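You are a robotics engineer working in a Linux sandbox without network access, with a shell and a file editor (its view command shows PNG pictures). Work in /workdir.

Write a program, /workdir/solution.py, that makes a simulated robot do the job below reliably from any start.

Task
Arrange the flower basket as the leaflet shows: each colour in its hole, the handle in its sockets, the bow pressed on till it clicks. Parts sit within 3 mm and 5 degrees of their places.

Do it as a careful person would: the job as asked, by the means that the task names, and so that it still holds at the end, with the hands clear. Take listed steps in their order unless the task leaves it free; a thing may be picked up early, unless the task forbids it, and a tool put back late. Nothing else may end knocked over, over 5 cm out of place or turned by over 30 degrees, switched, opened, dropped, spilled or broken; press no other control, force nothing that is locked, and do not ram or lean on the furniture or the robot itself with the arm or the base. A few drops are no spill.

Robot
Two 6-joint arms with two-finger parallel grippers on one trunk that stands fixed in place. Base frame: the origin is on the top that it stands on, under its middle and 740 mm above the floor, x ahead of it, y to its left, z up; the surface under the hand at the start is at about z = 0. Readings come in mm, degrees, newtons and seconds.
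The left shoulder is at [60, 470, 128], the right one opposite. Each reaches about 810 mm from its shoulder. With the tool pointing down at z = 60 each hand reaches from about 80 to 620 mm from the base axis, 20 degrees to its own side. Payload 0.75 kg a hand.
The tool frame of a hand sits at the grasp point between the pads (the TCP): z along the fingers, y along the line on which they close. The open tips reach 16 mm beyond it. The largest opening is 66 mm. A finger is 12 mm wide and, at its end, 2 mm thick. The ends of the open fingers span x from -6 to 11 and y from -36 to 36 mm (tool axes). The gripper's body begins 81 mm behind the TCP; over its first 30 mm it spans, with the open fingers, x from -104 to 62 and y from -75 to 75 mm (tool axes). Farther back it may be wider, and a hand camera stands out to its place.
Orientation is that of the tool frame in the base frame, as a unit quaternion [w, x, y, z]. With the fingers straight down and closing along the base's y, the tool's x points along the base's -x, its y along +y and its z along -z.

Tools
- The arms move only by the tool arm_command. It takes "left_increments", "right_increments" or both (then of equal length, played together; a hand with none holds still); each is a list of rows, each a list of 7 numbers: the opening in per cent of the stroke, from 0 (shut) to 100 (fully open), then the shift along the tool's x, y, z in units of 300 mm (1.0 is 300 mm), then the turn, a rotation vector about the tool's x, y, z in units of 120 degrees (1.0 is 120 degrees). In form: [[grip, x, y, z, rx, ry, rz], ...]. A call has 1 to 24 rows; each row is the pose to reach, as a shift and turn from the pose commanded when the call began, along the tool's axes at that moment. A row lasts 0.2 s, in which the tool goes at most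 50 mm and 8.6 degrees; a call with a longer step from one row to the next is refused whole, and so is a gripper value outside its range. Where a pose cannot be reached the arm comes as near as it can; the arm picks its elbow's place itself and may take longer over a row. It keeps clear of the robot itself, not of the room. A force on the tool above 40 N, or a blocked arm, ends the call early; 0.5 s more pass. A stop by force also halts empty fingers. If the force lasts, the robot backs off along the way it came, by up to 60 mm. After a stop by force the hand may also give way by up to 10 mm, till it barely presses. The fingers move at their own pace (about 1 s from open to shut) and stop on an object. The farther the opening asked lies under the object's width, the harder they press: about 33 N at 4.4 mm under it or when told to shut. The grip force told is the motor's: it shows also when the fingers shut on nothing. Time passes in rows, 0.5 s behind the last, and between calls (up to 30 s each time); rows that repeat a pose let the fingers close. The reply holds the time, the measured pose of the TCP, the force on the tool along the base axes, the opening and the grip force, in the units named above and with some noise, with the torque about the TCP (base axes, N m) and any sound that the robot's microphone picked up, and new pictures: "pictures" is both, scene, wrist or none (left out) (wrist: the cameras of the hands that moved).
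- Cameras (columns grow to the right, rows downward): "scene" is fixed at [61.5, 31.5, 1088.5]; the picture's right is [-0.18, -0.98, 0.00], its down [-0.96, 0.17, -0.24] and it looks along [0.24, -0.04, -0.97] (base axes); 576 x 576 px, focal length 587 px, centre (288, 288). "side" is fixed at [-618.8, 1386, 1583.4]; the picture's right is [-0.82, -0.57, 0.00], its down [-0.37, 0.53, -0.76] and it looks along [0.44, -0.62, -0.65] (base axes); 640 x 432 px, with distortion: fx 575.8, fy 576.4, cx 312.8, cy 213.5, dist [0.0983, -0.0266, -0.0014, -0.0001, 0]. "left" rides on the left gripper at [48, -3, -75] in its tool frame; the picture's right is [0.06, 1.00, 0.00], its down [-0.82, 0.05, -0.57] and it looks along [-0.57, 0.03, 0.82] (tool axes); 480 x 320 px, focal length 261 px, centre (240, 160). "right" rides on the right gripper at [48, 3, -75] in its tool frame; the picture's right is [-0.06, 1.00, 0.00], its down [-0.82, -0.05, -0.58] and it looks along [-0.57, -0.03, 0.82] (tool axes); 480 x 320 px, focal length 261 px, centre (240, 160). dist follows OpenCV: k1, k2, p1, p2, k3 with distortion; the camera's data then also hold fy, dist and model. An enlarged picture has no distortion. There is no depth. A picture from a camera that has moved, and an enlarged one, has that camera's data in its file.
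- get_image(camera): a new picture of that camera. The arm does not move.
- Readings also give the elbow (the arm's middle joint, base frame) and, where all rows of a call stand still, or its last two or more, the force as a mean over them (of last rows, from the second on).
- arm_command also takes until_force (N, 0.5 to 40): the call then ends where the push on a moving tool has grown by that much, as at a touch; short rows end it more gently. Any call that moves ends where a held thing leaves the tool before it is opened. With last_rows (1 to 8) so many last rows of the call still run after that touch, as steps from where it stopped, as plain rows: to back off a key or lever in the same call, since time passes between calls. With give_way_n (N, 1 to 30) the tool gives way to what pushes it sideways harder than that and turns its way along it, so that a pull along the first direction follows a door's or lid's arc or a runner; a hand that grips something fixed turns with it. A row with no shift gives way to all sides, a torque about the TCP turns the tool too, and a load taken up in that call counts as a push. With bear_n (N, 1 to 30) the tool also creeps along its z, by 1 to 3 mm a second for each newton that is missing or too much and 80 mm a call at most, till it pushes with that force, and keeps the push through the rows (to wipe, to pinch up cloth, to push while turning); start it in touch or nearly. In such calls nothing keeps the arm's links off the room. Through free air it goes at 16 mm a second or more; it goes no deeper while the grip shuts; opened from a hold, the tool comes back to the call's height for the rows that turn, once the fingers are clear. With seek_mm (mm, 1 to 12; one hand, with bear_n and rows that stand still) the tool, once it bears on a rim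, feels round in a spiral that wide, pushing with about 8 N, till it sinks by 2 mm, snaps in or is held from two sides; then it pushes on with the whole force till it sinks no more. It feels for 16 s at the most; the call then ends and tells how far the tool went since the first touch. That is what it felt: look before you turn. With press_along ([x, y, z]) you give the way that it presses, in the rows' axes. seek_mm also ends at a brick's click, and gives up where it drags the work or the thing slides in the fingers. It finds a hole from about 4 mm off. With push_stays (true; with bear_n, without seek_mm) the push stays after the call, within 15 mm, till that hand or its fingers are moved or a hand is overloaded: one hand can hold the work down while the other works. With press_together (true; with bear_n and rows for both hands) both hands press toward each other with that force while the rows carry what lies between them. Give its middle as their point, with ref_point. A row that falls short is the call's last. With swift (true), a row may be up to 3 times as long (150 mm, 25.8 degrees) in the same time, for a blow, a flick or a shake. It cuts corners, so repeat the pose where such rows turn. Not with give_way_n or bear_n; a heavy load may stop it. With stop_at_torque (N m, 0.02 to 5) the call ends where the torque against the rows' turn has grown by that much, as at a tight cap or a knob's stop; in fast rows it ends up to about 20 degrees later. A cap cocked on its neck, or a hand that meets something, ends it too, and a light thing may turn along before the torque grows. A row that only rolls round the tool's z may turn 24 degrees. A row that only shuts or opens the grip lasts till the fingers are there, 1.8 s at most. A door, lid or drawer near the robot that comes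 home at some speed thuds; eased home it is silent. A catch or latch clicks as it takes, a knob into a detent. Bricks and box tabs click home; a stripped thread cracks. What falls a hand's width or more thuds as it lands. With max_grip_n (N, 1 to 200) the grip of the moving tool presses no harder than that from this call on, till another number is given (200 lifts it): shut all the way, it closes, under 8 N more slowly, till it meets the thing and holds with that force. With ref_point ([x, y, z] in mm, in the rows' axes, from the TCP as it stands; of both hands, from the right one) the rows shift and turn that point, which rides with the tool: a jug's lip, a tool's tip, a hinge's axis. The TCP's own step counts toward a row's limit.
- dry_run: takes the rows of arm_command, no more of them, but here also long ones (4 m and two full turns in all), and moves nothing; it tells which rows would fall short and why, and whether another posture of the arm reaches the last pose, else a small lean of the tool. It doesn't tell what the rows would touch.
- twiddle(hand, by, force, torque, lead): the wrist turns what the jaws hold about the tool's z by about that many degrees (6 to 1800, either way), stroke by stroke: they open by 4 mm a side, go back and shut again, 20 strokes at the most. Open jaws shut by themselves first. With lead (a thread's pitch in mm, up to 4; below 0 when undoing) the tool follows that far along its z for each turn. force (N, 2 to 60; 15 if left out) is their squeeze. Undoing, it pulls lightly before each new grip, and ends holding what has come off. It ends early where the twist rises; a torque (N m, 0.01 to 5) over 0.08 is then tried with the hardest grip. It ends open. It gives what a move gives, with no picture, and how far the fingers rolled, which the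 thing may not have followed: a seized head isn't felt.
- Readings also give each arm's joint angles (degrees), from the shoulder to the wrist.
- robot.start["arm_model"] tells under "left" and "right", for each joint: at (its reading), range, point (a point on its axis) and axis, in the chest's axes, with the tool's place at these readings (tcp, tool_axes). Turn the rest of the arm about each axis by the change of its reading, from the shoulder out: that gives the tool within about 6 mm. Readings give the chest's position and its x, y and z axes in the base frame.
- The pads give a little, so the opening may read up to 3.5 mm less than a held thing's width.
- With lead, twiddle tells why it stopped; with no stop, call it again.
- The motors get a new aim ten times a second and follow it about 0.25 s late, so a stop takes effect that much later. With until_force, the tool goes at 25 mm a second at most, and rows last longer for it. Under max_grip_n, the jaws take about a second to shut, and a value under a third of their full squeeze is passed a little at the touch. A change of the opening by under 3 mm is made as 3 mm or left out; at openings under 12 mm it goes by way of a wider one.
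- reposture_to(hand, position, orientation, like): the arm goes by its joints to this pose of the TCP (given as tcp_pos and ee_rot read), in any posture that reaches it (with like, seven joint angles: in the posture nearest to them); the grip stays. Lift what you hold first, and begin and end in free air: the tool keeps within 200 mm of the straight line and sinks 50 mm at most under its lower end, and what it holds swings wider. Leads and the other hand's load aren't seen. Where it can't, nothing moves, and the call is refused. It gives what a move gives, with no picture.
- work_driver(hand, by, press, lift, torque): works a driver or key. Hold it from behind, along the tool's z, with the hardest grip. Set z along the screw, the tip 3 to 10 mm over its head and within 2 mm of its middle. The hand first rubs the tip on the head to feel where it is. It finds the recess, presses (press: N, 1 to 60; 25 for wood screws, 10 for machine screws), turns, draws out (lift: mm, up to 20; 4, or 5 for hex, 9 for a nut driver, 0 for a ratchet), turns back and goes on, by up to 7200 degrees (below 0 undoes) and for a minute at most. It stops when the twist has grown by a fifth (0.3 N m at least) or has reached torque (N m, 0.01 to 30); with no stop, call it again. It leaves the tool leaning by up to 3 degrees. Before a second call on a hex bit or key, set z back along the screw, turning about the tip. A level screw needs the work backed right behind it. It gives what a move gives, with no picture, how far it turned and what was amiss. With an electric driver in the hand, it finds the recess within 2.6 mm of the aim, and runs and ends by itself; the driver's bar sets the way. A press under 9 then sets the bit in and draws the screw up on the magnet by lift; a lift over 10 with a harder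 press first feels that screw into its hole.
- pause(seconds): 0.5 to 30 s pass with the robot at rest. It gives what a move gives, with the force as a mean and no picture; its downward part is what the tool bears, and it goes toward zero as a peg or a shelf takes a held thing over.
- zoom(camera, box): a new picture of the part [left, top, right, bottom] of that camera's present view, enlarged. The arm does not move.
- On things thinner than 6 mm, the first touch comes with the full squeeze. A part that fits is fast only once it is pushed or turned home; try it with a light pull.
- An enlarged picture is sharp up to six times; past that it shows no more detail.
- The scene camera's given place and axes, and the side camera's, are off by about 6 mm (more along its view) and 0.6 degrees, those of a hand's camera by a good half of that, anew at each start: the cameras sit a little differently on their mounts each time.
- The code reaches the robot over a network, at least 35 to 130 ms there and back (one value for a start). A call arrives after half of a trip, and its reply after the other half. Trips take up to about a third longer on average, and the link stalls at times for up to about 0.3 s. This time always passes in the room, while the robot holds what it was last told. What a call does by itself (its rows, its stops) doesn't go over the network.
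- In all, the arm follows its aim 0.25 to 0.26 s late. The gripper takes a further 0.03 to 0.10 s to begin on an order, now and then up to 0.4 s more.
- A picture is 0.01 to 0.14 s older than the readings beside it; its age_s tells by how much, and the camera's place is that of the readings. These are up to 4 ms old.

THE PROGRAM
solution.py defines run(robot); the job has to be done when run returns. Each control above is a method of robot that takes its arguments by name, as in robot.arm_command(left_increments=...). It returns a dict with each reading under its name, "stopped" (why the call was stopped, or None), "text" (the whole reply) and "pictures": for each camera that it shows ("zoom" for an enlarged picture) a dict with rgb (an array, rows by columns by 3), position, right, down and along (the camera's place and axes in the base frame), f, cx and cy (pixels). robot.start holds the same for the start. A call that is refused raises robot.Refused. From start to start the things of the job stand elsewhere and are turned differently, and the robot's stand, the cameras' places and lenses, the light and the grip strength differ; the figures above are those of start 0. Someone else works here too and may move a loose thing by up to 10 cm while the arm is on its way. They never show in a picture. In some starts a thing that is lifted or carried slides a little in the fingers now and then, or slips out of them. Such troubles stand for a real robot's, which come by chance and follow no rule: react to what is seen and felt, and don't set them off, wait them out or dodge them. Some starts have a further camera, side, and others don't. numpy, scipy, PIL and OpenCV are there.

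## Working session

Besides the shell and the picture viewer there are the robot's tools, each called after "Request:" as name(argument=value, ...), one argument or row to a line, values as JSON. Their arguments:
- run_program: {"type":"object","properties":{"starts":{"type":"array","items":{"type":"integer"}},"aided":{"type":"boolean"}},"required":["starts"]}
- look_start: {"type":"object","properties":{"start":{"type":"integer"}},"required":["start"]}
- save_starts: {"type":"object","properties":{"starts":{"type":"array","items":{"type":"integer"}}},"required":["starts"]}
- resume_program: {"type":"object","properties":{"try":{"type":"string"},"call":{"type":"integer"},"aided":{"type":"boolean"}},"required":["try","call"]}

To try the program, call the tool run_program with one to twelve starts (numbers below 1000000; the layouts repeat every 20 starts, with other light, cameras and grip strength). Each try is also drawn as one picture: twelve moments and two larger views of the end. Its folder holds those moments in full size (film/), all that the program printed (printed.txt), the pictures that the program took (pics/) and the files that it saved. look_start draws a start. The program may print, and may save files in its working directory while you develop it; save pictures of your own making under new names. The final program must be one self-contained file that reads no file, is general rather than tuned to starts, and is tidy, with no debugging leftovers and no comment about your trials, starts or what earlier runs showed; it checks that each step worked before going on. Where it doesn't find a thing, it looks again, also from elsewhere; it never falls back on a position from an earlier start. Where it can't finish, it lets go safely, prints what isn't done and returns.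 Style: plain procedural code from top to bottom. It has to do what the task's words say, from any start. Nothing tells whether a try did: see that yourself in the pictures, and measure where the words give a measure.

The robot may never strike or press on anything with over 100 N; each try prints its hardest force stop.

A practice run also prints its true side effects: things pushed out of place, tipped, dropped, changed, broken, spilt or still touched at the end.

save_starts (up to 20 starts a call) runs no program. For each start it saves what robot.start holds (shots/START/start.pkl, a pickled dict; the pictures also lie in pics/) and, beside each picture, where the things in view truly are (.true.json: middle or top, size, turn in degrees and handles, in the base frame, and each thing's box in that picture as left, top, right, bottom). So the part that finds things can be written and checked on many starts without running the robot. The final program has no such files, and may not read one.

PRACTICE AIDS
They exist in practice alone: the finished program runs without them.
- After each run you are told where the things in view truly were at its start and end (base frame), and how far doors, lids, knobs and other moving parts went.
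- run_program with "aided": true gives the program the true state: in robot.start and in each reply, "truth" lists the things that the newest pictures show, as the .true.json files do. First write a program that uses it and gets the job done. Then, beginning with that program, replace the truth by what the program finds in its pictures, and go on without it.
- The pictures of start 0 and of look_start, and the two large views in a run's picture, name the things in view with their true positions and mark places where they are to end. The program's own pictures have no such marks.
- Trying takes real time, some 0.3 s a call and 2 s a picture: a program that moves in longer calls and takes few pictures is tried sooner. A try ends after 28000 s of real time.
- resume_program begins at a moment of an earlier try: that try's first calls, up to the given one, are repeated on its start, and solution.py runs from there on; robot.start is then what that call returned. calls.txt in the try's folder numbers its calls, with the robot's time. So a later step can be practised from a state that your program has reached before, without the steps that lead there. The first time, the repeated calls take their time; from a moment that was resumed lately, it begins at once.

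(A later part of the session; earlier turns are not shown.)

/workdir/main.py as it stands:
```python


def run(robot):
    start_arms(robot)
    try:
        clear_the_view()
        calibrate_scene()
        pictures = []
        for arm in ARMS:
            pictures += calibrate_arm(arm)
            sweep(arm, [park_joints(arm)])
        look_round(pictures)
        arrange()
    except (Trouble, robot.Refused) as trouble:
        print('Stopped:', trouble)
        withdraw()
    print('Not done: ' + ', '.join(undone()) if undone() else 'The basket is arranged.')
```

Request:
run_program(
  starts=[20,24,22,26,28,31],
)

```text
start 20: the program ran to its end; ended at 563 s after 429 calls; force stops 0; side effects: none; picture: runs/027_start20/film.png
truly, at the start (base frame, mm): stem block middle [297.0, 280.0, 24.0], turned -144.0 degrees; red bud bunch middle [413.0, 392.0, 14.0], turned -99.0 degrees; yellow bud bunch middle [464.0, -331.0, 14.0], turned 45.0 degrees; blue bud bunch middle [413.0, -409.0, 12.0], turned 150.0 degrees; pink bud bunch middle [364.0, -147.0, 14.0], turned 36.0 degrees; white bud bunch middle [421.0, 225.0, 61.0], turned -90.0 degrees; purple bud bunch middle [421.0, -270.0, 61.0], turned -90.0 degrees; green bud bunch middle [419.0, 334.0, 61.0], turned -90.0 degrees; orange bud bunch middle [421.0, -160.0, 61.0], turned -90.0 degrees; basket handle middle [310.0, -245.0, 97.0], turned -90.0 degrees; ribbon bow middle [87.0, -156.0, 8.0], turned 153.0 degrees; cane flower basket middle [345.0, 5.0, 32.0], turned -90.0 degrees; grey parts board middle [345.0, 5.0, 19.0], turned -90.0 degrees; basket leaflet middle [629.0, 8.0, 133.0], turned -91.0 degrees
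truly, at the end (base frame, mm): stem block middle [298.0, 296.0, 24.0], turned 150.0 degrees; red bud bunch middle [413.0, 392.0, 14.0], turned -99.0 degrees; yellow bud bunch middle [464.0, -331.0, 14.0], turned 45.0 degrees; blue bud bunch middle [413.0, -409.0, 12.0], turned 150.0 degrees; pink bud bunch middle [364.0, -147.0, 14.0], turned 36.0 degrees; white bud bunch middle [421.0, 225.0, 61.0], turned -90.0 degrees; purple bud bunch middle [421.0, -270.0, 61.0], turned -90.0 degrees; green bud bunch middle [419.0, 334.0, 61.0], turned -90.0 degrees; orange bud bunch middle [421.0, -160.0, 61.0], turned -90.0 degrees; basket handle middle [310.0, -245.0, 97.0], turned -90.0 degrees; ribbon bow middle [230.0, -126.0, 14.0], turned 120.0 degrees; cane flower basket middle [345.0, 5.0, 32.0], turned -90.0 degrees; grey parts board middle [345.0, 5.0, 19.0], turned -90.0 degrees; basket leaflet middle [629.0, 8.0, 133.0], turned -91.0 degrees
block the block slipped out of the fingers

start 24: the program ran to its end; ended at 1021 s after 964 calls; force stops 0; side effects: none; picture: runs/027_start24/film.png
truly, at the start (base frame, mm): stem block middle [277.0, 338.0, 24.0], turned 160.0 degrees; red bud bunch middle [319.0, 237.0, 14.0], turned -79.0 degrees; yellow bud bunch middle [360.0, -291.0, 14.0], turned -29.0 degrees; blue bud bunch middle [364.0, -362.0, 14.0], turned 38.0 degrees; pink bud bunch middle [432.0, -60.0, 14.0], turned 27.0 degrees; white bud bunch middle [421.0, 225.0, 61.0], turned -90.0 degrees; purple bud bunch middle [421.0, -270.0, 61.0], turned -90.0 degrees; green bud bunch middle [419.0, 334.0, 61.0], turned -90.0 degrees; orange bud bunch middle [421.0, -160.0, 61.0], turned -90.0 degrees; basket handle middle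 [310.0, -245.0, 97.0], turned -90.0 degrees; ribbon bow middle [225.0, -227.0, 14.0], turned 148.0 degrees; cane flower basket middle [345.0, 5.0, 32.0], turned -90.0 degrees; grey parts board middle [345.0, 5.0, 19.0], turned -90.0 degrees; folded teal t-shirt middle [250.0, 924.0, 10.0], turned -91.0 degrees; basket leaflet middle [620.0, -12.0, 133.0], turned -90.0 degrees
truly, at the end (base frame, mm): stem block middle [345.0, 6.0, 46.0], turned 90.0 degrees; red bud bunch middle [319.0, 237.0, 14.0], turned -79.0 degrees; yellow bud bunch middle [360.0, -291.0, 14.0], turned -29.0 degrees; blue bud bunch middle [364.0, -362.0, 14.0], turned 38.0 degrees; pink bud bunch middle [432.0, -60.0, 14.0], turned 27.0 degrees; white bud bunch middle [421.0, 225.0, 61.0], turned -90.0 degrees; purple bud bunch middle [421.0, -270.0, 61.0], turned -90.0 degrees; green bud bunch middle [419.0, 334.0, 61.0], turned -90.0 degrees; orange bud bunch middle [421.0, -160.0, 61.0], turned -90.0 degrees; basket handle middle [345.0, 5.0, 113.0], turned -90.0 degrees; ribbon bow middle [230.0, -125.0, 14.0], turned 90.0 degrees; cane flower basket middle [345.0, 5.0, 32.0], turned -90.0 degrees; grey parts board middle [345.0, 5.0, 19.0], turned -90.0 degrees; basket leaflet middle [620.0, -12.0, 133.0], turned -90.0 degrees

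start 22: the program ran to its end; ended at 1042 s after 889 calls; force stops 0; side effects: none; picture: runs/027_start22/film.png
truly, at the start (base frame, mm): stem block middle [236.0, 267.0, 24.0], turned -79.0 degrees; red bud bunch middle [426.0, 269.0, 14.0], turned 144.0 degrees; yellow bud bunch middle [409.0, -386.0, 12.0], turned -133.0 degrees; blue bud bunch middle [425.0, -241.0, 16.0], turned 131.0 degrees; pink bud bunch middle [421.0, -35.0, 14.0], turned -144.0 degrees; white bud bunch middle [371.0, 225.0, 61.0], turned -90.0 degrees; purple bud bunch middle [371.0, -270.0, 61.0], turned -90.0 degrees; green bud bunch middle [369.0, 334.0, 61.0], turned -90.0 degrees; orange bud bunch middle [371.0, -160.0, 61.0], turned -90.0 degrees; basket handle middle [260.0, -245.0, 97.0], turned -90.0 degrees; ribbon bow middle [58.0, -174.0, 8.0], turned 161.0 degrees; cane flower basket middle [295.0, 5.0, 32.0], turned -90.0 degrees; grey parts board middle [295.0, 5.0, 19.0], turned -90.0 degrees; basket leaflet middle [581.0, 38.0, 133.0], turned -91.0 degrees
truly, at the end (base frame, mm): stem block middle [296.0, 5.0, 46.0], turned -90.0 degrees; red bud bunch middle [426.0, 269.0, 14.0], turned 144.0 degrees; yellow bud bunch middle [409.0, -386.0, 12.0], turned -133.0 degrees; blue bud bunch middle [425.0, -241.0, 16.0], turned 131.0 degrees; pink bud bunch middle [421.0, -35.0, 14.0], turned -144.0 degrees; white bud bunch middle [371.0, 225.0, 61.0], turned -90.0 degrees; purple bud bunch middle [371.0, -270.0, 61.0], turned -90.0 degrees; green bud bunch middle [369.0, 334.0, 61.0], turned -90.0 degrees; orange bud bunch middle [371.0, -160.0, 61.0], turned -90.0 degrees; basket handle middle [295.0, 5.0, 113.0], turned -90.0 degrees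; ribbon bow middle [181.0, -124.0, 14.0], turned 90.0 degrees; cane flower basket middle [295.0, 5.0, 32.0], turned -90.0 degrees; grey parts board middle [295.0, 5.0, 19.0], turned -90.0 degrees; basket leaflet middle [581.0, 38.0, 133.0], turned -91.0 degrees

start 26: the program ran to its end; ended at 1144 s after 1003 calls; force stops 0; side effects: none; picture: runs/027_start26/film.png
truly, at the start (base frame, mm): stem block middle [307.0, 267.0, 24.0], turned 21.0 degrees; red bud bunch middle [481.0, 186.0, 14.0], turned 34.0 degrees; yellow bud bunch middle [484.0, -322.0, 11.0], turned 90.0 degrees; blue bud bunch middle [387.0, -446.0, 12.0], turned 131.0 degrees; pink bud bunch middle [450.0, 80.0, 14.0], turned -78.0 degrees; white bud bunch middle [421.0, 175.0, 61.0], turned -90.0 degrees; purple bud bunch middle [421.0, -320.0, 61.0], turned -90.0 degrees; green bud bunch middle [419.0, 284.0, 61.0], turned -90.0 degrees; orange bud bunch middle [421.0, -210.0, 61.0], turned -90.0 degrees; basket handle middle [310.0, -295.0, 97.0], turned -90.0 degrees; ribbon bow middle [180.0, -267.0, 10.0], turned -110.0 degrees; cane flower basket middle [345.0, -45.0, 32.0], turned -90.0 degrees; grey parts board middle [345.0, -45.0, 19.0], turned -90.0 degrees; basket leaflet middle [630.0, -45.0, 133.0], turned -90.0 degrees
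truly, at the end (base frame, mm): stem block middle [344.0, -44.0, 46.0], turned 90.0 degrees; red bud bunch middle [481.0, 186.0, 14.0], turned 34.0 degrees; yellow bud bunch middle [484.0, -322.0, 11.0], turned 90.0 degrees; blue bud bunch middle [387.0, -446.0, 12.0], turned 131.0 degrees; pink bud bunch middle [450.0, 80.0, 14.0], turned -78.0 degrees; white bud bunch middle [421.0, 175.0, 61.0], turned -90.0 degrees; purple bud bunch middle [421.0, -320.0, 61.0], turned -90.0 degrees; green bud bunch middle [419.0, 284.0, 61.0], turned -90.0 degrees; orange bud bunch middle [421.0, -210.0, 61.0], turned -90.0 degrees; basket handle middle [345.0, -45.0, 113.0], turned -90.0 degrees; ribbon bow middle [230.0, -175.0, 14.0], turned -90.0 degrees; cane flower basket middle [345.0, -45.0, 32.0], turned -90.0 degrees; grey parts board middle [345.0, -45.0, 19.0], turned -90.0 degrees; basket leaflet middle [630.0, -45.0, 133.0], turned -90.0 degrees

start 28: the program ran to its end; ended at 1017 s after 923 calls; force stops 0; side effects: none; picture: runs/027_start28/film.png
truly, at the start (base frame, mm): stem block middle [319.0, 329.0, 24.0], turned -176.0 degrees; red bud bunch middle [477.0, 397.0, 12.0], turned -20.0 degrees; yellow bud bunch middle [492.0, -324.0, 12.0], turned -28.0 degrees; blue bud bunch middle [549.0, -266.0, 8.0], turned -26.0 degrees; pink bud bunch middle [501.0, 113.0, 12.0], turned -78.0 degrees; white bud bunch middle [421.0, 225.0, 61.0], turned -90.0 degrees; purple bud bunch middle [421.0, -270.0, 61.0], turned -90.0 degrees; green bud bunch middle [419.0, 334.0, 61.0], turned -90.0 degrees; orange bud bunch middle [421.0, -160.0, 61.0], turned -90.0 degrees; basket handle middle [310.0, -245.0, 97.0], turned -90.0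 degrees; ribbon bow middle [202.0, -229.0, 14.0], turned 177.0 degrees; cane flower basket middle [345.0, 5.0, 32.0], turned -90.0 degrees; grey parts board middle [345.0, 5.0, 19.0], turned -90.0 degrees; basket leaflet middle [630.0, 5.0, 133.0], turned -90.0 degrees
truly, at the end (base frame, mm): stem block middle [346.0, 5.0, 46.0], turned 90.0 degrees; red bud bunch middle [477.0, 397.0, 12.0], turned -20.0 degrees; yellow bud bunch middle [492.0, -324.0, 12.0], turned -28.0 degrees; blue bud bunch middle [549.0, -266.0, 8.0], turned -26.0 degrees; pink bud bunch middle [501.0, 113.0, 12.0], turned -78.0 degrees; white bud bunch middle [421.0, 225.0, 61.0], turned -90.0 degrees; purple bud bunch middle [421.0, -270.0, 61.0], turned -90.0 degrees; green bud bunch middle [419.0, 334.0, 61.0], turned -90.0 degrees; orange bud bunch middle [421.0, -160.0, 61.0], turned -90.0 degrees; basket handle middle [345.0, 5.0, 113.0], turned -90.0 degrees; ribbon bow middle [230.0, -126.0, 14.0], turned 90.0 degrees; cane flower basket middle [345.0, 5.0, 32.0], turned -90.0 degrees; grey parts board middle [345.0, 5.0, 19.0], turned -90.0 degrees; basket leaflet middle [630.0, 5.0, 133.0], turned -90.0 degrees

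start 31: the program ran to its end; ended at 947 s after 847 calls; force stops 0; side effects: none; picture: runs/027_start31/film.png
truly, at the start (base frame, mm): stem block middle [296.0, 286.0, 24.0], turned 38.0 degrees; red bud bunch middle [471.0, 315.0, 16.0], turned 65.0 degrees; yellow bud bunch middle [457.0, -321.0, 14.0], turned -15.0 degrees; blue bud bunch middle [486.0, -240.0, 11.0], turned 63.0 degrees; pink bud bunch middle [497.0, 28.0, 12.0], turned -156.0 degrees; white bud bunch middle [421.0, 225.0, 61.0], turned -90.0 degrees; purple bud bunch middle [421.0, -270.0, 61.0], turned -90.0 degrees; green bud bunch middle [419.0, 334.0, 61.0], turned -90.0 degrees; orange bud bunch middle [421.0, -160.0, 61.0], turned -90.0 degrees; basket handle middle [310.0, -245.0, 97.0], turned -90.0 degrees; ribbon bow middle [227.0, -282.0, 14.0], turned 158.0 degrees; cane flower basket middle [345.0, 5.0, 32.0], turned -90.0 degrees; grey parts board middle [345.0, 5.0, 19.0], turned -90.0 degrees; basket leaflet middle [630.0, 5.0, 133.0], turned -90.0 degrees
truly, at the end (base frame, mm): stem block middle [300.0, 294.0, 24.0], turned -60.0 degrees; red bud bunch middle [471.0, 315.0, 16.0], turned 65.0 degrees; yellow bud bunch middle [457.0, -321.0, 14.0], turned -15.0 degrees; blue bud bunch middle [486.0, -240.0, 11.0], turned 63.0 degrees; pink bud bunch middle [497.0, 28.0, 12.0], turned -156.0 degrees; white bud bunch middle [421.0, 225.0, 61.0], turned -90.0 degrees; purple bud bunch middle [421.0, -270.0, 61.0], turned -90.0 degrees; green bud bunch middle [419.0, 334.0, 61.0], turned -90.0 degrees; orange bud bunch middle [421.0, -160.0, 61.0], turned -90.0 degrees; basket handle middle [345.0, 6.0, 113.0], turned -90.0 degrees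; ribbon bow middle [229.0, -127.0, 14.0], turned 90.0 degrees; cane flower basket middle [345.0, 6.0, 32.0], turned -90.0 degrees; grey parts board middle [345.0, 5.0, 19.0], turned -90.0 degrees; basket leaflet middle [630.0, 5.0, 133.0], turned -90.0 degrees
block a straight move lies out of reach
handle a straight move lies out of reach
```

```bash
cd /workdir && ls && wc -l src/*.py main.py && cat build.sh && cat lg && ls runs | tail -20 && df -h . | tail -1
```

```text
all.txt
bak
both.sh
build.sh
colours.pkl
dev.py
dv.py
e1.py
e10.py
e11.py
e12.py
e13.py
e2.py
e3.py
e4.py
e5.py
e6.py
e7.py
e8.py
e9.py
ed.py
explib.py
kin.py
lg
lib.py
main.py
mont.py
o1.txt
o2.txt
obs.pkl
pics
runs
shots
solution.py
src
start0
t1.py
t10.py
t11.py
t12.py
t13.py
t14.py
t15.py
t16.py
t17.py
t18.py
t19.py
t2.py
t20.py
t21.py
t22.py
t23.py
t24.py
t25.py
t26.py
t27.py
t28.py
t29.py
t3.py
t30.py
t31.py
t32.py
t33.py
t34.py
t35.py
t36.py
t37.py
t38.py
t39.py
t4.py
t5.py
t6.py
t7.py
t8.py
t9.py
vis.py
    50 src/dev_hooks.py
   181 src/p0_base.py
   190 src/p1_motion.py
   236 src/p2_shapes.py
   425 src/p3_camera.py
   301 src/p4_seeing.py
   299 src/p5_planning.py
   472 src/p6_skills.py
    17 main.py
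  2171 total
#!/bin/bash
# build.sh main.py : dev build
cd /workdir; cat src/p*.py src/dev_hooks.py > lib.py; cat lib.py "$1" > solution.py; python3 -c "import ast;ast.parse(open('solution.py').read())"
#!/bin/bash
# lg RUN [pattern]
cat runs/$1*/log.txt | grep -v 'survey\|text: taken' | grep -E "${2:-.}" | cut -c1-${3:-230}
023_start2
023_start5
023_start8
024_start8
025_start20
025_start21
025_start23
025_start24
025_start25
025_start27
025_start29
025_start30
026_start20
026_start24
027_start20
027_start22
027_start24
027_start26
027_start28
027_start31
/dev/vda        252G   21G   61G  25% /
```

```bash
cd /workdir && cat main.py && ./lg 027_start31 | head -150
```

```text
def run(robot):
    start_arms(robot)
    try:
        clear_the_view()
        calibrate_scene()
        pictures = []
        for arm in ARMS:
            pictures += calibrate_arm(arm)
            sweep(arm, [park_joints(arm)])
        look_round(pictures)
        arrange()
    except (Trouble, robot.Refused) as trouble:
        print('Stopped:', trouble)
        withdraw()
    print('Not done: ' + ', '.join(undone()) if undone() else 'The basket is arranged.')
[97 86s] find leaflet 0.75 [189.22  -1.35   0.16] [-0.  0.  1.]
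[103 86s] missing basket False
[103 86s] find basket 0.87 [-0.14  0.71 44.54] [-0. -0.  1.]
[103 86s] missing block False
[103 86s] find block 0.93 [-49.24 281.09  42.44] [0.   0.01 1.  ]
[103 86s] missing red False
[103 86s] find red 0.67 [149.43 300.07  17.24] [ 0.89 -0.44  0.13]
[103 86s] missing yellow False
[103 86s] find yellow 0.67 [ 107.33 -350.77   16.84] [-0.19 -0.97  0.13]
[103 86s] missing blue False
[103 86s] find blue 0.8 [ 162.8  -256.26   11.  ] [ 0.9  -0.44  0.03]
[103 86s] missing pink False
[103 86s] find pink 0.72 [144.    46.23  17.75] [-0.33  0.91  0.27]
[103 86s] missing white False
[103 86s] find white 0.87 [ 75.7  220.54 100.3 ] [0.01 0.01 1.  ]
[103 86s] missing purple False
[103 86s] find purple 0.73 [  76.   -275.08   98.56] [-0.01  0.01  1.  ]
[103 86s] missing green False
[103 86s] find green 0.81 [ 72.51 327.85 100.25] [-0.03 -0.03  1.  ]
[103 86s] missing orange False
[103 86s] find orange 0.71 [  75.97 -165.2    98.61] [ 0.   -0.01  1.  ]
[103 86s] missing handle False
[103 86s] find handle 0.65 [ -35.11 -250.17  169.72] [ 0. -0.  1.]
[103 86s] missing bow False
[103 86s] find bow 0.79 [-117.21 -285.7     5.75] [-0.01 -0.09  1.  ]
[110 86s] travel right 16 1
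[113 122s] refit bow score 0.77 shares [0.96 0.94] p [-117.4  -286.46    5.43] z [-0.03 -0.06  1.  ] moved [-0.19 -0.75 -0.32] 2.2
[113 122s] plan bow -7.23 right [ 3.   0.  19.5] [ 0. -0. -1.] False
[114 129s] travel right 16 3
[119 139s] refit bow score 0.83 shares [0.95 0.93 0.93] p [-117.62 -286.73    5.56] z [-0.01 -0.02  1.  ] moved [-0.22 -0.27  0.13] 2.55
[128 146s] home_in 1 [0.04 0.14 0.01] [-0.53 -0.25 -0.09]
[129 148s] width 13.7
[132 151s] load bow score 0.61 shares [0.82] in hand [ 2.22 -0.03 19.46] change [-0.52 -0.14  0.54] [-0.28 -0.43  0.07]
[132 151s] lay bow -4.08 [-115. -130.    7.]
[132 151s] travel right 16 2
[137 163s] home_in 0 [ 0.31 -0.3  -0.01] [0.   0.06 0.08]
[141 167s] travel right 16 2
[144 169s] refit bow score 0.58 shares [0.93 0.79] p [-114.67 -130.69    6.25] z [ 0.03 -0.01  1.  ] moved [ 0.03 -0.4  -0.74] 1.86
[144 169s] travel right 16 2
[152 175s] travel right 16 2
[155 181s] refit bow score 0.75 shares [0.93 0.94] p [-114.75 -130.85    6.76] z [ 0.01 -0.01  1.  ] moved [-0.07 -0.16  0.51] 1.49
[155 181s] plan bow -6.7 right [ 3.   0.  19.5] [ 0. -0. -1.] False
[156 188s] travel right 16 2
[160 192s] refit bow score 0.82 shares [0.94 0.93 0.95] p [-114.41 -130.57    5.2 ] z [-0.   -0.02  1.  ] moved [ 0.34  0.28 -1.56] 0.79
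[168 199s] home_in 0 [ 0.13 -0.01  0.95] [0.07 0.31 0.13]
[169 200s] width 13.7
[172 204s] load bow score 0.57 shares [0.88] in hand [ 2.29 -0.09 19.04] change [ 0.16 -0.03  0.03] [-0.6   0.26  0.4 ]
[172 204s] lay bow -3.75 [-115. -130.    7.]
[172 204s] travel right 16 1
[177 213s] home_in 0 [-0.1   0.75  0.34] [-0.18  0.12  0.27]
[181 217s] travel right 16 2
[184 219s] refit bow score 0.58 shares [0.92 0.68] p [-115.43 -129.6     5.78] z [ 0.04 -0.03  1.  ] moved [-0.31 -0.33 -1.56] 3.05
[184 219s] travel right 16 2
[192 225s] travel right 16 2
[195 231s] refit bow score 0.75 shares [0.92 0.96] p [-115.21 -129.84    6.75] z [ 0.   -0.01  1.  ] moved [ 0.22 -0.25  0.97] 2.6
[195 231s] plan bow -6.7 right [ 3.   0.  19.5] [ 0. -0. -1.] False
[196 240s] travel right 16 2
[200 244s] refit bow score 0.81 shares [0.95 0.93 0.96] p [-115.2  -129.89    6.34] z [ 0.01 -0.01  1.  ] moved [ 0.01 -0.04 -0.41] 0.22
[207 250s] home_in 0 [-0.27 -0.63  0.12] [-0.36  0.03  0.15]
[208 251s] width 14.0
[211 254s] load bow score 0.57 shares [0.83] in hand [ 2.71 -1.53 18.51] change [-0.05  0.16  0.17] [1.03 0.85 2.33]
[211 254s] lay bow -3.98 [-115. -130.    7.]
[211 254s] travel right 16 2
[216 265s] home_in 0 [-0.24  0.15  1.  ] [-0.12  0.09  0.22]
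[220 270s] travel right 16 2
[223 272s] refit bow score 0.41 shares [0.92 0.08] p [-115.19 -130.51    6.09] z [-0.09 -0.02  1.  ] moved [ 0.07 -0.65 -1.9 ] 5.56
[223 272s] travel right 16 2
[231 279s] travel right 16 2
[234 285s] refit bow score 0.76 shares [0.95 0.94] p [-116.31 -130.08    6.34] z [0.01 0.   1.  ] moved [-1.12  0.43  0.24] 6.02
[234 285s] plan bow -6.7 right [ 3.   0.  19.5] [ 0. -0. -1.] False
[235 294s] travel right 16 2
[239 298s] refit bow score 0.83 shares [0.95 0.95 0.94] p [-116.27 -130.11    6.04] z [ 0.01 -0.    1.  ] moved [ 0.04 -0.02 -0.3 ] 0.12
[247 305s] home_in 0 [0.   0.18 0.41] [-0.08  0.52  0.  ]
[248 306s] width 13.7
[251 310s] load bow score 0.59 shares [0.88] in hand [ 2.05  0.14 20.23] change [-0.47 -0.33  0.77] [-0.89 -0.57 -0.09]
[251 310s] lay bow -3.84 [-115. -130.    7.]
[251 310s] travel right 16 2
[256 320s] home_in 0 [-0.27  0.82 -1.01] [-0.25  0.26  0.11]
[260 324s] travel right 16 2
[263 327s] refit bow score 0.58 shares [0.91 0.66] p [-114.85 -129.66    5.41] z [-0.03  0.    1.  ] moved [ 0.46 -0.44 -0.58] 1.85
[263 327s] travel right 16 2
[271 333s] travel right 16 2
[274 340s] refit bow score 0.75 shares [0.93 0.96] p [-115.12 -129.7     6.8 ] z [ 0.   -0.01  1.  ] moved [-0.26 -0.05  1.39] 1.92
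[274 340s] plan bow -6.69 right [ 3.   0.  19.5] [ 0. -0. -1.] False
[275 348s] travel right 16 2
[279 352s] refit bow score 0.81 shares [0.95 0.93 0.95] p [-114.85 -129.56    5.56] z [ 0.   -0.01  1.  ] moved [ 0.27  0.14 -1.24] 0.25
[287 359s] home_in 0 [-0.05  0.09  0.55] [-0.38  0.18  0.18]
[288 360s] width 13.7
[291 364s] load bow score 0.58 shares [0.88] in hand [ 2.51  0.26 20.48] change [-0.03 -0.3   0.74] [-0.6   0.02 -0.16]
[291 364s] lay bow -3.87 [-115. -130.    7.]
[291 364s] travel right 16 1
[296 373s] home_in 0 [-0.24  0.1   0.61] [-0.17 -0.2  -0.12]
[300 377s] travel right 16 2
[303 380s] refit bow score 0.56 shares [0.92 0.67] p [-115.68 -131.11    5.17] z [ 0.05 -0.04  1.  ] moved [-0.47 -1.18 -2.44] 3.88
[303 380s] travel right 16 2
[311 386s] travel left 16 1
[314 391s] refit block score 0.86 shares [0.99 0.89] p [-48.85 281.01  40.92] z [-0.    0.01  1.  ] moved [ 0.39 -0.08 -1.52] 0.45
[314 391s] plan block -8.0 left [ 3. -0.  2.] [ 0. -0. -1.] False
[315 393s] travel left 16 2
[319 398s] refit block score 0.9 shares [1.   0.99 0.89] p [-48.93 280.99  41.16] z [-0.    0.01  1.  ] moved [-0.07 -0.03  0.24] 0.1
[328 406s] home_in 1 [ 0.03 -0.48 -0.43] [-0.1   0.15  0.01]
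[329 407s] width 55.4
[332 412s] load block score 0.75 shares [1.] in hand [ 3.06 -0.    1.71] change [ 0.31 -0.3   0.29] [-0.26 -0.37 -0.06]
[332 412s] lay block -5.03 [-45. 290.  43.]
[332 412s] travel left 16 2
[337 420s] home_in 0 [ 1.23 -0.61  0.68] [-0.2   0.39  0.23]
[341 424s] travel left 16 2
[344 429s] refit block score 0.6 shares [1.   0.81] p [-44.04 289.46  41.59] z [-0.  0.  1.] moved [-0.34  0.03 -2.09] 0.43
[344 429s] travel left 16 1
[352 432s] travel left 16 1
[355 437s] refit block score 0.89 shares [1.   0.99] p [-43.97 289.45  41.19] z [-0. -0.  1.] moved [ 0.07 -0.02 -0.4 ] 0.31
[355 437s] plan block -7.94 left [ 3. -0.  2.] [ 0. -0. -1.] False
[356 439s] travel left 16 2
[360 444s] refit block score 0.92 shares [1.   1.   0.99] p [-43.9  289.42  40.99] z [-0.  0.  1.] moved [ 0.07 -0.02 -0.2 ] 0.15
[368 451s] home_in 0 [0.11 0.05 0.91] [-0.05  0.29 -0.14]
[369 452s] width 55.4
[372 457s] load block score 0.75 shares [1.] in hand [ 2.04 -0.06  1.9 ] change [-0.15  0.13  0.16] [-0.03 -0.11  0.07]
[372 457s] lay block -5.0 [-10. 290.  43.]
[372 457s] travel left 16 2
[377 465s] home_in 0 [ 0.24 -0.14 -1.06] [ 0.13  0.1  -0.06]
[381 469s] travel left 16 2
[385 475s] refit block score 0.57 shares [1.   0.95] p [ -9.77 289.95  41.56] z [ 0. -0.  1.] moved [-0.03  0.11 -0.37] 0.14
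[385 475s] travel left 16 1
[393 478s] travel left 16 1
[396 485s] refit block score 0.85 shares [1.   0.98] p [ -9.68 290.04  41.53] z [-0.  0.  1.] moved [ 0.09  0.1  -0.03] 0.27
[396 485s] plan block -7.88 left [ 3. -0.  2.] [ 0. -0. -1.] False
[397 487s] travel left 16 2
[402 498s] refit block score 0.89 shares [1.   1.   0.98] p [ -9.7  290.03  41.38] z [0. 0. 1.] moved [-0.02 -0.01 -0.15] 0.05
[411 506s] home_in 1 [0.06 0.11 0.37] [0.22 0.35 0.02]
[412 507s] width 55.4
[415 511s] load block score 0.75 shares [1.] in hand [2.8  0.01 1.05] change [-0.13 -0.48  0.52] [-0.31 -0.09  0.17]
[415 511s] lay block -5.04 [-10. 290.  43.]
[415 511s] travel left 16 1
[420 517s] home_in 0 [ 0.37 -0.51 -0.31] [-0.13  0.21  0.11]
[424 521s] travel left 16 2
[428 528s] refit block score 0.57 shares [1. 1.] p [-10.02 289.98  41.41] z [-0. -0.  1.] moved [-0.43  0.46 -1.27] 0.33
[428 528s] travel left 16 1
[436 531s] travel left 16 1
[439 536s] refit basket score 0.86 shares [0.97 1.  ] p [-0.02  0.29 44.58] z [ 0. -0.  1.] moved [ 0.12 -0.42  0.05] 0.2
[440 536s] travel left 16 2
[443 541s] refit block score 0.86 shares [1.   0.99] p [ -9.97 289.98  41.82] z [0. 0. 1.] moved [0.05 0.01 0.4 ] 0.24
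[443 541s] plan block -3.34 left [ 3. -0.  2.] [ 0. -0. -1.] True
[444 542s] travel left 16 2
[449 552s] refit block score 0.9 shares [1.   1.   0.99] p [ -9.9  289.89  41.28] z [0. 0. 1.] moved [ 0.07 -0.09 -0.54] 0.05
[457 560s] home_in 0 [-0.16 -0.45  0.76] [ 0.3   0.27 -0.08]
[458 561s] width 55.4
[461 565s] load block score 0.75 shares [1.] in hand [ 2.83 -0.1   2.63] change [0.04 0.27 0.79] [-0.17 -0.07 -0.03]
[461 565s] bring block -2.21
[461 565s] travel left 16 2
[464 570s] travel right 16 2
```

```bash
cd /workdir && ./lg 027_start31 | tail -n +150 | head -70; cat runs/027_start31/printed.txt | head -20
```

```text
[464 570s] travel right 16 2
[467 581s] CHECKPOINT block_over real 992s
[470 581s] anchor basket [0.   0.   0.94] [ 0.26 -0.01  0.  ] [-0.    0.    0.05]
[470 581s] shifts [0. 0. 0.] [0. 0. 0.] [-0.3  0.1 -0.4] [0.6  0.6  0.46]
[470 581s] load block score 0.44 shares [0.  1.  0.9] in hand [ 3.15 -0.16  2.68] change [ 0.32 -0.06  0.05] [0.14 0.37 0.05]
[470 581s] miss [-1.16  1.85 31.73 -1.46  1.86 30.23]
[474 585s] home_in 0 [-0.17 -0.06  0.94 -0.33 -0.06  0.25] [ 0.3   0.05 -0.07]
[477 585s] anchor basket [0.   0.   0.89] [0.21 0.01 0.  ] [-0.    0.    0.03]
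[477 585s] shifts [0. 0. 0.] [0. 0. 0.] [-0.2 -0.  -0.3] [0.6  0.6  0.48]
[477 585s] load block score 0.46 shares [0.   0.98 0.9 ] in hand [ 3.16 -0.12  2.61] change [ 0.01  0.04 -0.07] [ 0.06 -0.11 -0.04]
[477 585s] miss [-0.37 -0.12 22.39 -0.53 -0.12 21.94]
[483 590s] home_in 0 [-0.4   2.01 -1.61  0.3   2.02 -2.8 ] [0.52 0.39 0.31]
[486 590s] anchor basket [0.   0.   0.97] [ 0.15 -0.05  0.  ] [ 0.  0. -0.]
[486 590s] shifts [0. 0. 0.] [0. 0. 0.] [-0.2  0.1 -0.2] [0.6  0.6  0.44]
[486 590s] load block score 0.45 shares [0.  1.  0.9] in hand [ 4.64 -0.16  2.47] change [ 1.49 -0.03 -0.15] [-0.16 -8.11  0.15]
[486 590s] miss [-0.34 -2.11  0.18  0.12 -0.97 17.35]
[491 595s] anchor basket [0.   0.   0.92] [0.05 0.06 0.  ] [ 0.    0.   -0.07]
[491 595s] shifts [0. 0. 0.] [0. 0. 0.] [-0.1 -0.1 -0.1] [0.6  0.6  0.41]
[491 595s] load block score 0.44 shares [0.   0.99 0.79] in hand [ 4.72 -0.09  2.43] change [ 0.07  0.07 -0.04] [-0.1  -0.09 -0.05]
[491 595s] miss [-0.26 -0.07 29.59 -0.52 -0.06 29.98]
[500 603s] home_in 5 [-0.33  0.51 -2.27 -0.17  0.52 -3.04] [ 0.34 -0.31  0.07]
[503 603s] anchor basket [0.   0.   0.94] [0.12 0.02 0.  ] [-0.    0.    0.06]
[503 603s] shifts [0. 0. 0.] [0. 0. 0.] [-0.2 -0.1 -0.2] [0.6  0.6  0.46]
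[503 603s] load block score 0.46 shares [0.08 1.   0.86] in hand [ 4.52 -0.15  2.43] change [-0.2  -0.06  0.01] [ 0.11 -0.04  0.03]
[503 603s] miss [-0.49  0.28 19.15 -0.49  0.28 18.46]
[507 607s] home_in 0 [0.21 0.9  1.59 0.27 0.91 0.21] [ 0.61 -0.38  0.02]
[510 607s] anchor basket [0.   0.   0.94] [ 0.02 -0.06  0.  ] [0. 0. 0.]
[510 607s] shifts [0. 0. 0.] [0. 0. 0.] [-0.1  0.1 -0.1] [0.6  0.6  0.46]
[510 607s] load block score 0.46 shares [0.08 1.   0.89] in hand [ 5.64 -0.18  2.28] change [ 1.12 -0.03 -0.15] [ 0.15 -5.41  0.18]
[510 607s] miss [ 0.24 -1.58  6.41 -0.1  -1.12 17.29]
[510 607s] TROUBLE a straight move lies out of reach
[510 607s] TROUBLE a straight move lies out of reach
[510 607s] travel left 16 2
[512 614s] travel right 16 2
[521 623s] travel right 16 1
[524 628s] refit handle score 0.67 shares [0.68 0.91] p [ -35.29 -249.87  168.5 ] z [0. 0. 1.] moved [-0.18  0.29 -1.22] 0.26
[524 628s] lay block -5.68 [-45. 290.  43.]
[524 628s] travel left 16 2
[529 638s] home_in 0 [-0.33  0.01  0.33] [0.2  0.27 0.05]
[533 642s] travel left 16 2
[537 648s] refit block score 0.55 shares [1.   0.84] p [-44.65 289.18  41.03] z [-0.01 -0.    1.  ] moved [ 0.64 -0.8  -2.3 ] 0.98
[537 648s] plan handle -3.79 right [3. 0. 9.] [-0.5  -0.   -0.87] True
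[537 648s] travel left 16 1
[539 655s] travel right 16 1
[543 662s] refit handle score 0.67 shares [0.92 0.67 0.92] p [ -35.24 -250.02  168.39] z [ 0. -0.  1.] moved [ 0.05 -0.14 -0.11] 0.18
[551 669s] home_in 0 [-0.19 -0.16  0.34] [-0.35  0.57  0.22]
[552 671s] width 10.5
[554 675s] bring handle -1.38
[554 675s] travel right 16 1
[557 680s] travel left 16 1
[560 688s] CHECKPOINT handle_over real 1161s
[564 688s] anchor basket [1.   0.97 1.   1.  ] [-0.22  0.45  0.  ] [-0.   -0.    0.28]
[564 688s] shifts [ 0.2 -0.1  0.1] [ 0.  -0.2  0. ] [-0.1 -0.1 -0.1] [ 0.  -0.1  0.1] [0.28 0.33 0.39 0.35]
[564 688s] load handle score 0.76 shares [0.93 0.97 0.93 0.92] in hand [ 2.53 -0.82  7.93] change [ 0.6   0.02 -0.08] [-0.43 -0.12  0.24]
[564 688s] miss [-1.77 -1.32 43.98 -1.83 -1.32 43.89]
[569 690s] anchor basket [1.   0.95 1.   0.99] [-0.1   0.11  0.  ] [-0.   -0.   -0.02]
[569 690s] shifts [ 0.2 -0.   0. ] [-0.  -0.1 -0. ] [-0.1 -0.  -0.1] [-0. -0. -0.] [0.28 0.34 0.38 0.36]
[569 690s] load handle score 0.76 shares [0.93 0.97 0.97 0.94] in hand [ 2.65 -0.49  8.41] change [0.13 0.33 0.48] [0.04 0.05 0.03]
[569 690s] miss [-0.07 -0.77 40.58  0.1  -0.77 40.29]
[578 697s] home_in 1 [ 0.4   0.34 -0.09  0.26  0.34 -1.38] [-0.48 -0.49  0.05]
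[582 697s] anchor basket [0.98 0.92 0.92 1.  ] [-0.2   0.11 -0.  ] [ 0.   -0.   -0.04]
[582 697s] shifts [0.1 0.  0. ] [ 0.  -0.1  0.1] [-0.  -0.1  0. ] [ 0.1 -0.   0.1] [0.33 0.35 0.42 0.38]
[582 697s] load handle score 0.76 shares [0.93 0.97 0.96 0.89] in hand [ 2.66 -0.63  8.03] change [ 0.01 -0.15 -0.38] [-0.27 -0.14  0.13]
[582 697s] miss [ 0.    0.41 21.55 -0.29  0.4  20.62]
[587 702s] home_in 0 [-0.8   0.05 -0.05 -0.49  0.04 -1.24] [-0.45 -0.12 -0.12]
[591 702s] anchor basket [0.96 0.9  1.   1.  ] [-0.37 -0.05 -0.  ] [0.   0.   0.05]
[591 702s] shifts [-0.4 -0.  -0.1] [ 0.3 -0.   0.2] [ 0.2 -0.   0.1] [0.3 0.1 0.2] [0.37 0.37 0.5  0.39]
[591 702s] load handle score 0.73 shares [0.95 0.93 0.93 0.89] in hand [1.96 0.06 7.53] change [-0.7   0.69 -0.5 ] [ 0.21  0.24 -0.11]
[591 702s] miss [-0.56 -0.21 11.56 -0.07 -0.22  9.72]
[591 702s] CHECKPOINT handle_in real 1198s
block a straight move lies out of reach
handle a straight move lies out of reach
```

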